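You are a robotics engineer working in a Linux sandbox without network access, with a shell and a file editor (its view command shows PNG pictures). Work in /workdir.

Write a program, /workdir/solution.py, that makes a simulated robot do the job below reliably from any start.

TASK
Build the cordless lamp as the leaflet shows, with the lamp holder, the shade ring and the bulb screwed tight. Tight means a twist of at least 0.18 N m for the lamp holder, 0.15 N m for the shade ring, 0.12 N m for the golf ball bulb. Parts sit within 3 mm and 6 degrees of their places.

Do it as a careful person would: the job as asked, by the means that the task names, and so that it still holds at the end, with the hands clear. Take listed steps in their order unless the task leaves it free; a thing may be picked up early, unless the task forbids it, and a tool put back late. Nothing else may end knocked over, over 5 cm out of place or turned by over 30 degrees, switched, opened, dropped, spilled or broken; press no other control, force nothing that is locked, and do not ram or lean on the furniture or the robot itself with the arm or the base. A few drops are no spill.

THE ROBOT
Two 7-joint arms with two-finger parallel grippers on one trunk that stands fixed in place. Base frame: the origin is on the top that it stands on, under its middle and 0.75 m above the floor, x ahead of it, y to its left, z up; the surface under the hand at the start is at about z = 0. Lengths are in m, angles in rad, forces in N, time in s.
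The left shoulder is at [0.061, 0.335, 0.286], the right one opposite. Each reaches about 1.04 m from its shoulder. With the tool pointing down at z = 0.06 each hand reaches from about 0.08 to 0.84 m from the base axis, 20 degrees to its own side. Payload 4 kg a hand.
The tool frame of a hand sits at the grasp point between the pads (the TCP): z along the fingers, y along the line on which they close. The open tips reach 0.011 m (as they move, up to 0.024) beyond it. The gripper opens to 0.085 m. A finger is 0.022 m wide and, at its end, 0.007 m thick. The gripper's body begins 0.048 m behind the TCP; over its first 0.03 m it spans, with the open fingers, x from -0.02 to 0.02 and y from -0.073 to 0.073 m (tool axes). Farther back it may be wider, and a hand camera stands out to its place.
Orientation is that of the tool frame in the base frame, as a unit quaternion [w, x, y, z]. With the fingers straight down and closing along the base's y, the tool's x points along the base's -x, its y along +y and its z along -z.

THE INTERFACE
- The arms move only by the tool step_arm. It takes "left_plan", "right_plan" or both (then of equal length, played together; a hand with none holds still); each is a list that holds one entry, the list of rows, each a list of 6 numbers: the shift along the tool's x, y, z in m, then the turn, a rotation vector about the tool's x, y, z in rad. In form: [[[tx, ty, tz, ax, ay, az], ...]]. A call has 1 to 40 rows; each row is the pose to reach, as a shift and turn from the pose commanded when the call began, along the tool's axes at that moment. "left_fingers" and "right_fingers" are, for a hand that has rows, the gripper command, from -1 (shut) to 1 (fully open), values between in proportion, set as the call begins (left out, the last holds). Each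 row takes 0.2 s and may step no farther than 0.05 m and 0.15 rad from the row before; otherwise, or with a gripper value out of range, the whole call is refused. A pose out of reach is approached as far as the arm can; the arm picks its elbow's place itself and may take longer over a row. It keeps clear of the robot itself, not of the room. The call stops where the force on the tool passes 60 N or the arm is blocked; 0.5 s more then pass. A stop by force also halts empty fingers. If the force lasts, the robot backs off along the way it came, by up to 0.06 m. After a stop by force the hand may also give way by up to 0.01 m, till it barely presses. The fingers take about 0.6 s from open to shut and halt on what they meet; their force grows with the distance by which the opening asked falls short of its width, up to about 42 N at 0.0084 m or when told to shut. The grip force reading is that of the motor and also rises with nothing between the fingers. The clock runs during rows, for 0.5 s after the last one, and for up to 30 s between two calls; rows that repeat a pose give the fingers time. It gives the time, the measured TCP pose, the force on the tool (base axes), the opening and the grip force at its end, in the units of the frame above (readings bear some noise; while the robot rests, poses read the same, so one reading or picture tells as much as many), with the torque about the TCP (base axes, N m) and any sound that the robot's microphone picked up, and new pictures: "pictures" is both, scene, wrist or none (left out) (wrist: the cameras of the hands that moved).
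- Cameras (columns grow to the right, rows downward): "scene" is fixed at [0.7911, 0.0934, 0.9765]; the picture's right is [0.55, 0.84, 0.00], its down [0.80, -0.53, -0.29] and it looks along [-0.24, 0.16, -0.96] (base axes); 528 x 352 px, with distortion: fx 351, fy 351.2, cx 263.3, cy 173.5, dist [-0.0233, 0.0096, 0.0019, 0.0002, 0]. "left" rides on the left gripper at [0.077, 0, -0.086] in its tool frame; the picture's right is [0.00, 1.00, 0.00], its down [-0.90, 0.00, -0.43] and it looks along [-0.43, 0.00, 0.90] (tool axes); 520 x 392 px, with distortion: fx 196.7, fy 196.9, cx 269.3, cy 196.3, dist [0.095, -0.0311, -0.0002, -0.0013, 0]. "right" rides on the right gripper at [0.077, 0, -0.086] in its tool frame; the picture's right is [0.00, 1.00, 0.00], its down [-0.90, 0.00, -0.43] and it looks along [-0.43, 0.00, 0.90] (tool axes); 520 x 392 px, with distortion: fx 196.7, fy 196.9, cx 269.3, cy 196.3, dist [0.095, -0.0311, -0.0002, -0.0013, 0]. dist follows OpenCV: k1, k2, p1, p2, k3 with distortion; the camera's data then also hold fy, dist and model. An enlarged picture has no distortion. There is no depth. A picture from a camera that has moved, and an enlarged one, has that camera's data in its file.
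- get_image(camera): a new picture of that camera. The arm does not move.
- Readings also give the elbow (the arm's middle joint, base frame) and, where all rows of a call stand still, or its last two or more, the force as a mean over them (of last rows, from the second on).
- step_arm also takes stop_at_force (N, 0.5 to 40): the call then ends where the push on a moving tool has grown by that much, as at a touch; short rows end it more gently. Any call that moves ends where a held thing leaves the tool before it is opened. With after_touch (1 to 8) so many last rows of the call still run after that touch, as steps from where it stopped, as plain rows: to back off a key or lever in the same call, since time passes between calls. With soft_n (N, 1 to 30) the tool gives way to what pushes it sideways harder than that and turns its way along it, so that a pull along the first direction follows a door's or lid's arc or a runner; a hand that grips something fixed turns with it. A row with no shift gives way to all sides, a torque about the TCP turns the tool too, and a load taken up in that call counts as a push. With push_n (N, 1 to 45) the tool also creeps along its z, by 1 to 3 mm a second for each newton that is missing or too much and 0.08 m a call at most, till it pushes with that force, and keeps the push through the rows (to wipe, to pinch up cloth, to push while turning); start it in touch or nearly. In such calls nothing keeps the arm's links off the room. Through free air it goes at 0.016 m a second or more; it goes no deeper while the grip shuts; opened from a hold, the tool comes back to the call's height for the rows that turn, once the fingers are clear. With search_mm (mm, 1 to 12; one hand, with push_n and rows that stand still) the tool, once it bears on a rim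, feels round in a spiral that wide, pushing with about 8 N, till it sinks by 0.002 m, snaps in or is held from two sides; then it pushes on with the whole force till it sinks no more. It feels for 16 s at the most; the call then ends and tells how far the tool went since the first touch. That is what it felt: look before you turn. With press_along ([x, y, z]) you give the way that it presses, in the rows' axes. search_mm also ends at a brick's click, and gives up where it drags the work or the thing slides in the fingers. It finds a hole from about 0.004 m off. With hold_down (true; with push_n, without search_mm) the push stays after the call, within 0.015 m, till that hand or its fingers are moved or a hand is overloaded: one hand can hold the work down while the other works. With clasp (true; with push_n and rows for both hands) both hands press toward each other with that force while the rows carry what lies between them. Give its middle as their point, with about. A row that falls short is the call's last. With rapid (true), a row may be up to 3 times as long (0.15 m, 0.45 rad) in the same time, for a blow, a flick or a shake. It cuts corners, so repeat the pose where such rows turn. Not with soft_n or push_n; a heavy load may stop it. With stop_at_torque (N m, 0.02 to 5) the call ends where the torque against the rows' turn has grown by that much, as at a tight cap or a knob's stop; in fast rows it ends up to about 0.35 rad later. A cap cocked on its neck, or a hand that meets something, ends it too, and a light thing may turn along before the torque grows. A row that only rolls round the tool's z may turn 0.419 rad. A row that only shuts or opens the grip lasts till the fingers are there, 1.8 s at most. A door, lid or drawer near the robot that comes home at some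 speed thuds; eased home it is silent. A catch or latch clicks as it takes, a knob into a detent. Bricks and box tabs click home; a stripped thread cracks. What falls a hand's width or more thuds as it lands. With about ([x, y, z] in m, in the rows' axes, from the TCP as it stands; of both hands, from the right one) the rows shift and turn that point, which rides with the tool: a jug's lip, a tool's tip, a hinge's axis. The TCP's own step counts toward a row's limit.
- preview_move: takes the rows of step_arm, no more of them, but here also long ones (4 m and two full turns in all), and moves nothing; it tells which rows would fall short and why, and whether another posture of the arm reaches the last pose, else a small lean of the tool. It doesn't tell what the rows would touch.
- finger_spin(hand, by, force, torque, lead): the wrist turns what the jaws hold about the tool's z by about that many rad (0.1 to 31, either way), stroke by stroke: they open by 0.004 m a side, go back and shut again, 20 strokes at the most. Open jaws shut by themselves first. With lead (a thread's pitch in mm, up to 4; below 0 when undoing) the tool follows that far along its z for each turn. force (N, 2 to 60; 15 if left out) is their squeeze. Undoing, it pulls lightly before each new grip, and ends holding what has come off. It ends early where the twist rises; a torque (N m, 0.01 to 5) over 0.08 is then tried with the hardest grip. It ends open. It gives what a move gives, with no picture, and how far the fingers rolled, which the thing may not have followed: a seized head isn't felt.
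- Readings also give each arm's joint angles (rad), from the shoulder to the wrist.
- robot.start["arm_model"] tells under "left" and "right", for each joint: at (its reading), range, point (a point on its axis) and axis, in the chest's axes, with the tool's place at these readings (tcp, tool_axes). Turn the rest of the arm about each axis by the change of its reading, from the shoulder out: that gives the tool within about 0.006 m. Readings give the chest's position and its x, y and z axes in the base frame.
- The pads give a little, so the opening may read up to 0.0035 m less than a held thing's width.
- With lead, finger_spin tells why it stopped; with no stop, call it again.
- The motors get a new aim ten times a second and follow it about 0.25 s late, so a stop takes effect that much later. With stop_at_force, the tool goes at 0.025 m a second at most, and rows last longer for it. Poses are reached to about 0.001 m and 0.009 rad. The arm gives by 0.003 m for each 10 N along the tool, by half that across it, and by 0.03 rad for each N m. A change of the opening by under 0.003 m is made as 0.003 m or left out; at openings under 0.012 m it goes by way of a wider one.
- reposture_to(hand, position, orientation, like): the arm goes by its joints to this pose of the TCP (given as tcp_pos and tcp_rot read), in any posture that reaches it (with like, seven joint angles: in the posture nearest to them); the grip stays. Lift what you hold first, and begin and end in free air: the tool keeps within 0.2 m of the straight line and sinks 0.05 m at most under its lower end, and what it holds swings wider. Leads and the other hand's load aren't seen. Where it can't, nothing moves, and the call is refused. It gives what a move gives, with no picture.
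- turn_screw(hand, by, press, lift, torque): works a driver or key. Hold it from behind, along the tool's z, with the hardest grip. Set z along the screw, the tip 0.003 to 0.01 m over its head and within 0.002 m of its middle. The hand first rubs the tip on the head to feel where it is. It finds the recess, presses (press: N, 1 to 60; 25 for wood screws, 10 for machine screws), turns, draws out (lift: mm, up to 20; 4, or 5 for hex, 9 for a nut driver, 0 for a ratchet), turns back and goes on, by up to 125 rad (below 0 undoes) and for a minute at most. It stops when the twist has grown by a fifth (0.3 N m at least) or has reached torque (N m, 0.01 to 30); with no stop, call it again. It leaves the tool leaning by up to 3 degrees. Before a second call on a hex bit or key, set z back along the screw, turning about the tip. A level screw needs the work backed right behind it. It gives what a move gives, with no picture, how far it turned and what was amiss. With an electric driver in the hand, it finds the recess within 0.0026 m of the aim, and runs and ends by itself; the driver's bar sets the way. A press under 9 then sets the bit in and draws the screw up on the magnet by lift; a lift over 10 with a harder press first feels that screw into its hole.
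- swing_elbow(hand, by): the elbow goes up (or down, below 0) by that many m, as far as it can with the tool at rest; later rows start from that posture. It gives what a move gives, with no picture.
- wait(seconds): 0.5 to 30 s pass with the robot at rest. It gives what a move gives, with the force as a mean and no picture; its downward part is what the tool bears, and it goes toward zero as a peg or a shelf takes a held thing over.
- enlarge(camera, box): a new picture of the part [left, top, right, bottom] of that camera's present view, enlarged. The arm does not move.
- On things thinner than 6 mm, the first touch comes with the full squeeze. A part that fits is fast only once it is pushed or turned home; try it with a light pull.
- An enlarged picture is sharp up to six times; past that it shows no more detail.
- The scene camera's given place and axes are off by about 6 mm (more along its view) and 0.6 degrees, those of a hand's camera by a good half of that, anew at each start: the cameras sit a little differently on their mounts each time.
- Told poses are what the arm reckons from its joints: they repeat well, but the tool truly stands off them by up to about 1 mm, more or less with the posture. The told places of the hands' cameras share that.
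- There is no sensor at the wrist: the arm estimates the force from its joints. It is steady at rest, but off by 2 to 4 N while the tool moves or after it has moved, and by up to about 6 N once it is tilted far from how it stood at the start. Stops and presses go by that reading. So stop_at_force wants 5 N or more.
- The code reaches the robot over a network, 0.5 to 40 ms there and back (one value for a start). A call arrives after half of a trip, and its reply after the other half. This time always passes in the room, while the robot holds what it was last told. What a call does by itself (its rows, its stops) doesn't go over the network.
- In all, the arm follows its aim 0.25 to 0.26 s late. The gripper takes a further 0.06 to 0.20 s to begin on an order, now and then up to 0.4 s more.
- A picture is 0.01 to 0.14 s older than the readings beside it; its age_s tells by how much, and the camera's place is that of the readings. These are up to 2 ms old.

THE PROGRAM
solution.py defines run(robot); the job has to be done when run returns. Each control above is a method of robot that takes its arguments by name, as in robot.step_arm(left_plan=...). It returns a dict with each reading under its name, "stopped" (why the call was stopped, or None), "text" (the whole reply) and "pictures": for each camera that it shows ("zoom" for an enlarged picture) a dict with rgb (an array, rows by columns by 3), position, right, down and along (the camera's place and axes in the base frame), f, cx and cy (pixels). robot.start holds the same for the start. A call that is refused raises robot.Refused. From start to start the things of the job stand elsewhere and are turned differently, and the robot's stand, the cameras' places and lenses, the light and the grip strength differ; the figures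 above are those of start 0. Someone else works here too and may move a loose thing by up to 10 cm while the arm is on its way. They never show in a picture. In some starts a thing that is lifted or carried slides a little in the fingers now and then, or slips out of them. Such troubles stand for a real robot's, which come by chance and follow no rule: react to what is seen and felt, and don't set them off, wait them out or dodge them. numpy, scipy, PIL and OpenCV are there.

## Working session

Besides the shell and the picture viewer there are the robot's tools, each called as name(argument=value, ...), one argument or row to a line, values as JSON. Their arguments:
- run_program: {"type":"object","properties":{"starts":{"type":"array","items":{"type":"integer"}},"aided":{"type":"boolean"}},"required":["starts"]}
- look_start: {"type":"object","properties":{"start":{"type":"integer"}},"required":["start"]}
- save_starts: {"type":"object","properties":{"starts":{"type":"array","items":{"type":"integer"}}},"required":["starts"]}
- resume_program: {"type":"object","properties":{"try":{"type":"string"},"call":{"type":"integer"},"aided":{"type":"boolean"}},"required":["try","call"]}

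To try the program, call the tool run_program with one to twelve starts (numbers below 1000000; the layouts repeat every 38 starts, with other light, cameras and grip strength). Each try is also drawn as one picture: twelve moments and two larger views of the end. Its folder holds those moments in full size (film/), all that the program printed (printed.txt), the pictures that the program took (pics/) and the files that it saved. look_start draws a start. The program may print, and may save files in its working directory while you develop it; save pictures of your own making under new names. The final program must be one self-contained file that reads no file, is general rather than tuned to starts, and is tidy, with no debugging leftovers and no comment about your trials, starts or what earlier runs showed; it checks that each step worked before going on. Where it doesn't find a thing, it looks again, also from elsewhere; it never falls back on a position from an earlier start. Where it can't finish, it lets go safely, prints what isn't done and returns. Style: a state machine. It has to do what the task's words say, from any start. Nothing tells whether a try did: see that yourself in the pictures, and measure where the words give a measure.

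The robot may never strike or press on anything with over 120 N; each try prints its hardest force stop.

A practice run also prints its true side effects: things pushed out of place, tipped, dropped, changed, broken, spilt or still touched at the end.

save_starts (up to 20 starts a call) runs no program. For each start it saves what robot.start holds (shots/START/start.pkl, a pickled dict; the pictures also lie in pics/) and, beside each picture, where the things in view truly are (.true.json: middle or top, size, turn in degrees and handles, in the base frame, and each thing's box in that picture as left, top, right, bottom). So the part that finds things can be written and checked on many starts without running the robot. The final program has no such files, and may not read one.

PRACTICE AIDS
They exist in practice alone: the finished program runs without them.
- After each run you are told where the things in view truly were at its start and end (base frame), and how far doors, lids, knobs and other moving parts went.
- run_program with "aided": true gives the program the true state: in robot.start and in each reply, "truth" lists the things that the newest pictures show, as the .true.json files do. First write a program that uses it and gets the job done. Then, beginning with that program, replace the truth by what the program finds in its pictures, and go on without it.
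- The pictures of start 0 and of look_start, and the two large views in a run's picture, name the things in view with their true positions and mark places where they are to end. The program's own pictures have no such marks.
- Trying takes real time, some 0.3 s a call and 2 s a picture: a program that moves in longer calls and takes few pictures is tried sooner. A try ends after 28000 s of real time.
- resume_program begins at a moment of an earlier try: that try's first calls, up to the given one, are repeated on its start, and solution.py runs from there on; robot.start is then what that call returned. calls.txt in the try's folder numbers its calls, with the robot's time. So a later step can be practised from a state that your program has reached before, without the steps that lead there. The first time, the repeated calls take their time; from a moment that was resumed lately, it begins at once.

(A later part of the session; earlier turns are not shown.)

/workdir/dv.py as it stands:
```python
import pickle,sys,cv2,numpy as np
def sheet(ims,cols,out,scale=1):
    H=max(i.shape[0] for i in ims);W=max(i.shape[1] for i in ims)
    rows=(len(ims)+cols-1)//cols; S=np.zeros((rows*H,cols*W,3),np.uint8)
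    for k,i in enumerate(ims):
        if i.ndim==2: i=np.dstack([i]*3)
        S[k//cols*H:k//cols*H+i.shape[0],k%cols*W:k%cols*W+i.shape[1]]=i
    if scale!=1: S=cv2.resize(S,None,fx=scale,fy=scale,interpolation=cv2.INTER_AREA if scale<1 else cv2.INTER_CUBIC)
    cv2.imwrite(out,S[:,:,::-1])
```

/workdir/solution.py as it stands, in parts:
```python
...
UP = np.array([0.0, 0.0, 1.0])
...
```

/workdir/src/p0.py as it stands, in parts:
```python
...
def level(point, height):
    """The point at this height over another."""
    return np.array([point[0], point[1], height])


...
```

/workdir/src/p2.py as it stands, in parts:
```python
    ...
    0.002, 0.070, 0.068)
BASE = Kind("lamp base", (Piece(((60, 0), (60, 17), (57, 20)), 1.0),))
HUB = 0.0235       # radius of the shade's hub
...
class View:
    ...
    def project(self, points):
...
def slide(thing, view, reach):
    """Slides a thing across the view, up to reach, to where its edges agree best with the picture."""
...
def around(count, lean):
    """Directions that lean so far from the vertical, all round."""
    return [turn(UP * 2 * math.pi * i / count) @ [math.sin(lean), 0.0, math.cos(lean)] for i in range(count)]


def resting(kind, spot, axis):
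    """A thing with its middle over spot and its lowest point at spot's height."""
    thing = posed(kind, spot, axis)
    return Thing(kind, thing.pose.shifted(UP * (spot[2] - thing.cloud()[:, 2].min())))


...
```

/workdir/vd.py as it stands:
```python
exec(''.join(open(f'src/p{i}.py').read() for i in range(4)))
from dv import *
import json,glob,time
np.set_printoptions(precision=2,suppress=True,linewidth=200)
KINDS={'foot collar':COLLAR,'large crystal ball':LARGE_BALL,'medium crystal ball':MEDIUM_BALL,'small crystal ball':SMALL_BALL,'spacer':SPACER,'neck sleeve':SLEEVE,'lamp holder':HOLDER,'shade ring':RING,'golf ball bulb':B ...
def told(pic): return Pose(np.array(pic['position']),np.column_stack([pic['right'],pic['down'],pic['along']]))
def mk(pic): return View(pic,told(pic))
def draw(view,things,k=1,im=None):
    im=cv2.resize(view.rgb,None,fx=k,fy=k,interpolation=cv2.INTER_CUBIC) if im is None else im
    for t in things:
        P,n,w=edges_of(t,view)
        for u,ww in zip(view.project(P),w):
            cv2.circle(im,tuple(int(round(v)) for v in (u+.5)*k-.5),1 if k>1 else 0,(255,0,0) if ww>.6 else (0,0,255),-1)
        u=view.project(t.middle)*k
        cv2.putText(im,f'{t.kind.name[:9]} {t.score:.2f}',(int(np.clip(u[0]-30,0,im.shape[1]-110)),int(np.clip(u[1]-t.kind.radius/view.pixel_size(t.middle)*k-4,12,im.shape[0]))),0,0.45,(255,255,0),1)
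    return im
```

View /workdir/v/a.png

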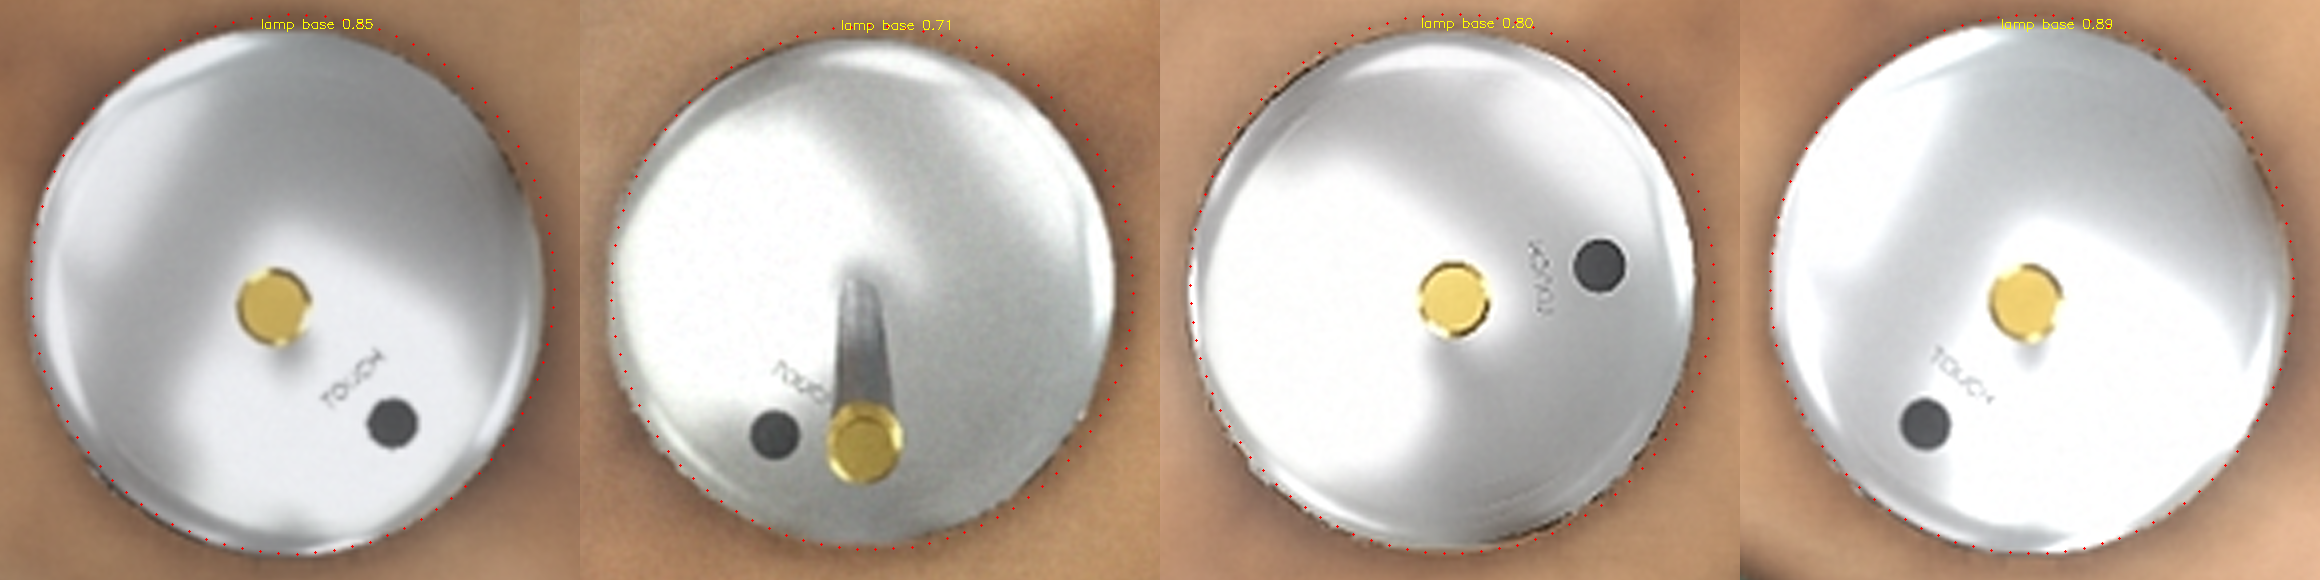

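```bash
cd /workdir && python3 - <<'E'
import json,glob
z={}
for f in glob.glob('shots/*/pics/*.true.json'):
    T=json.load(open(f)); T=T if isinstance(T,list) else T.get('things',T)
    for t in T: z.setdefault(t['name'],set()).add(tuple(t['size']))
for k,v in z.items(): print(k,list(v)[:4])
E
sed -i 's/((60, 0), (60, 17), (57, 20))/((58, 0), (58, 15), (52, 20))/' src/p2.py; python3 t9.py | cut -c1-420
```

```text
0 base [0.7  1.16] 0.015700643060038287
   0.81 [1.4  1.14]   0.68 [-0.5   2.34]   0.84 [-0.68 -0.01]   0.74 [-1.14  0.4 ]   0.69 [1.6 2.1]
  err [ 1.45 -1.05  1.37] [-0.1  -4.18 -1.89] 0.22
   0.82 [0.08 0.88]   0.82 [0.33 1.12]   0.83 [0.21 0.96]   0.73 [0.4  0.91]   0.68 [0.49 0.94]
    shade 0.98 [ 0.   2.5 -0.7];    lamp holder 0.92 [-0.6  2.2 -1.5];    bulb 0.88 [7.2 4.6 6.2];    shade ring 0.71 [ 0.1  3.3 -2.2];    small ball 0.97 [ 1.1  2.3 -2.4];    spacer 0.97 [ 1.8  2.1 -1.8];    medium ball 0.97 [ 2.2  1.9 -3. ];    large ball 0.97 [ 1.7  1.2 -1.9];    spacer 0.9 [ 1.9  2.  -1.8];    neck sleeve 0.87 [ 2.7  1.9 -1.9];    foot collar 0.76 [ 1.8  2.1 -1.9];0.5
12 base [-1.25  0.86] 0.01303034609150297
   0.76 [-1.01 -2.21]   0.75 [1.79 0.08]   0.72 [-1.45  2.31]   0.65 [0.47 2.91]   0.71 [ 0.16 -2.44]
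  err [-0.75  3.62 -2.79] [8.31 3.04 2.74] 0.21
   0.8 [-0.32  0.02]   0.81 [-0.46  0.06]   0.78 [-0.64  0.21]   0.69 [-0.29  0.23]   0.77 [-0.67  0.18]
    shade 0.98 [ 0.1 -0.1 -0.7];    lamp holder 0.87 [ 0.5 -0.6 -1.7];    small ball 0.81 [2.  0.4 2.3];    shade ring 0.66 [ 1.4  0.6 -1.6];    bulb 0.53 [ 1.3  0.4 -1.4];    spacer 0.94 [-0.7  0.2 -1.7];    large ball 0.92 [-1.6  0.  -2.2];    medium ball 0.92 [-0.6 -0.3 -2.9];    neck sleeve 0.91 [ 0.5 -0.7 -2. ];    spacer 0.89 [ 0.6 -0.5 -1.8];    foot collar 0.77 [ 0.3  0.7 -1.7];0.52
21 base [ 0.03 -3.74] 0.01158980280288109
   0.74 [-4.02  0.41]   0.71 [ 1.04 -2.99]   0.74 [3.15 2.82]   0.66 [4.41 1.82]   0.7 [-3.16 -2.54]
  err [-3.5   1.12 -4.  ] [ 0.29 -1.98  1.36] 0.19
   0.86 [-0.11  0.34]   0.84 [-0.15  0.89]   0.84 [0.12 0.55]   0.71 [0.04 0.75]   0.7 [-0.24  0.85]
    shade 0.98 [ 0.3  2.2 -1.3];    lamp holder 0.88 [-0.1  2.7 -2. ];    shade ring 0.84 [ 0.3  2.4 -2. ];    small ball 0.97 [ 2.1  0.7 -2.6];    large ball 0.97 [ 1.7  0.3 -2.5];    medium ball 0.97 [ 1.6  0.6 -3.1];    spacer 0.96 [ 1.5  0.3 -2. ];    spacer 0.91 [ 1.5 -0.1 -2. ];    neck sleeve 0.9 [ 1.6  0.6 -1.9];    foot collar 0.77 [ 1.8 -0.2 -1.9];0.49
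19 base [-1.75 -1.06] 0.017914477919169922
   0.67 [-0.68  1.91]   0.79 [-2.96 -0.53]   0.67 [ 0.37 -1.34]   0.79 [-1.44 -3.2 ]   0.77 [-1.82  3.07]
  err [-1.03 -1.96  5.84] [-2.39  1.68 -0.45] 0.24
   0.79 [-0.85 -0.21]   0.79 [-0.87 -0.09]   0.79 [-0.61  0.13]   0.68 [-0.91  0.19]   0.71 [-0.73  0.1 ]
    bulb 0.99 [-2.8 -2.  -2.7];    shade 0.97 [-2.1 -2.9 -1. ];    lamp holder 0.91 [-1.7 -1.9 -1.6];    shade ring 0.74 [-2.1 -2.6 -2. ];    medium ball 0.97 [-1.6 -0.3 -3. ];    spacer 0.95 [-2.5 -0.6 -1.8];    spacer 0.94 [-3.4  0.2 -1.8];    neck sleeve 0.88 [-5.5 -0.3  2.8];    foot collar 0.77 [-3.8  0.2 -1.6];    large ball 0.75 [-2.9 -0.1  0.4];    small ball 0.92 [-3.6 -1.3  1.6];0.53Traceback (most recent call last):
  File "<stdin>", line 5, in <module>
KeyError: 'size'
```

```bash
cd /workdir && ls runs/005_start30/*.pkl | xargs -n1 basename | tr '\n' ' '; cat t3.py | head -30; cat > t10.py <<'E'
from vd import *
ims=[]
D=pickle.load(open(f'runs/017_start0/data.pkl','rb')); d=D['tile_lamp shade tray']
t=[t for t in d['truth'] if 'bulb' in t['name']][0]; print(t)
v=mk(d['pic']); c=np.array(t['centre'])
for a in [UP]+around(16,math.pi/2):
    g=slide(resting(BULB,level(c,0.005),a),v,0.014); b=fit(g,v,0.002,0.03 if a[2]>.5 else .2); print(round(g.score,2),round(b.score,2),end=' | ')
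    if a[2]>.5 or b.score>.75:
        u=(v.project(c)*8).astype(int); im=draw(v,[b],8); ims.append(im[u[1]-290:u[1]+290,u[0]-290:u[0]+290])
sheet(ims,4,'v/a.png')
E
python3 t10.py
```

```text
bulb.pkl collar.pkl grip1.pkl holder.pkl large.pkl ring.pkl shade.pkl sleeve.pkl small.pkl spacer.pkl tip.pkl from vd import *
T=json.load(open('shots/30/pics/000_scene.true.json'))['things']
for t in T:
    if t['name'] in KINDS: print(t['name'],t['centre'],t['yaw'],t['tilt'],t['foot_top_z'])
ims=[]
for n,name in dict(collar='foot collar',holder='lamp holder',large='large crystal ball',ring='shade ring',shade='drum shade',sleeve='neck sleeve',small='small crystal ball',spacer='spacer',bulb='golf ball bulb',tip='lamp base').items():
    v=mk(pickle.load(open(f'runs/005_start30/{n}.pkl','rb')))
    c=[t for t in T if t['name']==name]
    t=min(c,key=lambda t:np.linalg.norm(v.project(np.array(t['centre']))-v.size/2)); k=KINDS[name]
    th=posed(k,t['centre'])
    if n=='tip': th=posed(ROD_TIP,np.r_[t['centre'][:2],0.228-ROD_TIP.height/2])
    t0=time.time()
    if n=='bulb':
        th=max((slide(posed(k,t['centre'],[math.cos(a),math.sin(a),0]),v,0.012) for a in np.arange(24)*math.pi/12),key=lambda t:t.score)
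        f=fit(th,v,0.003,0.3,0.003)
    else: th=slide(th,v,0.012); f=fit(th,v,0.004,0.1)
    print(n,round(th.score,2),round(f.score,2),(f.middle-t['centre'])*1000,f.axis,round(v.grain,3),round(time.time()-t0,2))
    ims.append(draw(v,[f]))
sheet(ims,4,'v/a.png')
{'name': 'golf ball bulb', 'centre': [0.313, 0.494, 0.022], 'size': [0.035, 0.035, 0.05], 'yaw': -59.0, 'tilt': 90, 'foot_top_z': [0.002, 0.043]}
0.88 0.85 | 0.66 0.65 | 0.7 0.72 | 0.68 0.72 | 0.57 0.58 | 0.55 0.59 | 0.6 0.62 | 0.62 0.69 | 0.58 0.56 | 0.6 0.57 | 0.59 0.57 | 0.64 0.6 | 0.59 0.58 | 0.63 0.59 | 0.72 0.7 | 0.69 0.7 | 0.64 0.63 | 
```

View /workdir/v/a.png

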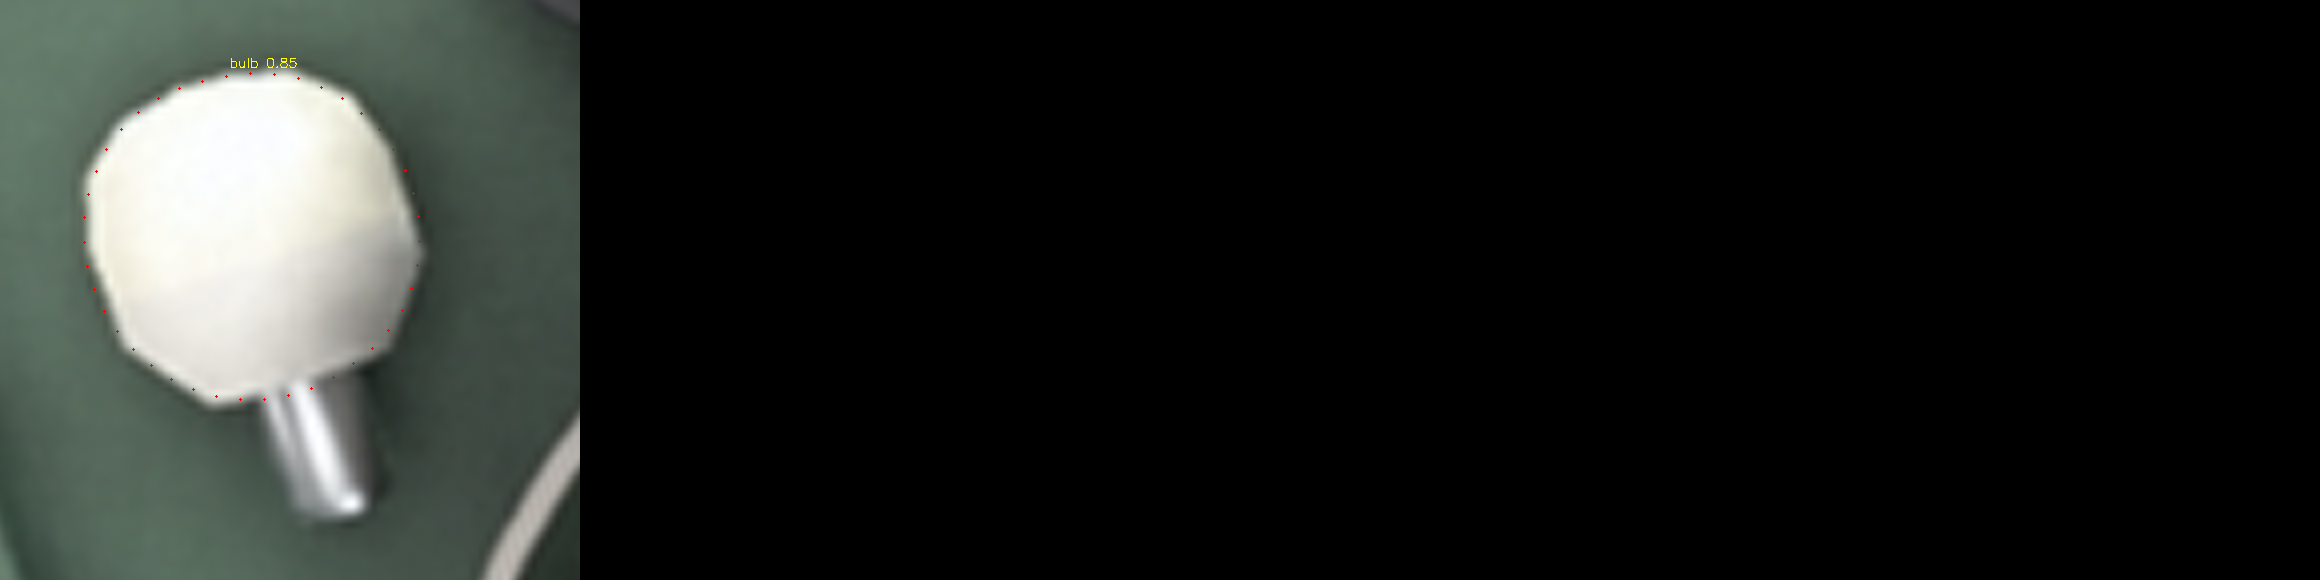

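```bash
cd /workdir && sed -i 's/if a\[2\]>.5 or b.score>.75:/if a[2]<.5 and b.score>.63:/; s/v.project(c)\*8/v.project(c)*6/; s/draw(v,\[b\],8)/draw(v,[b],6)/; s/290/210/g' t10.py && python3 t10.py >/dev/null
```

```text
(no output)
```

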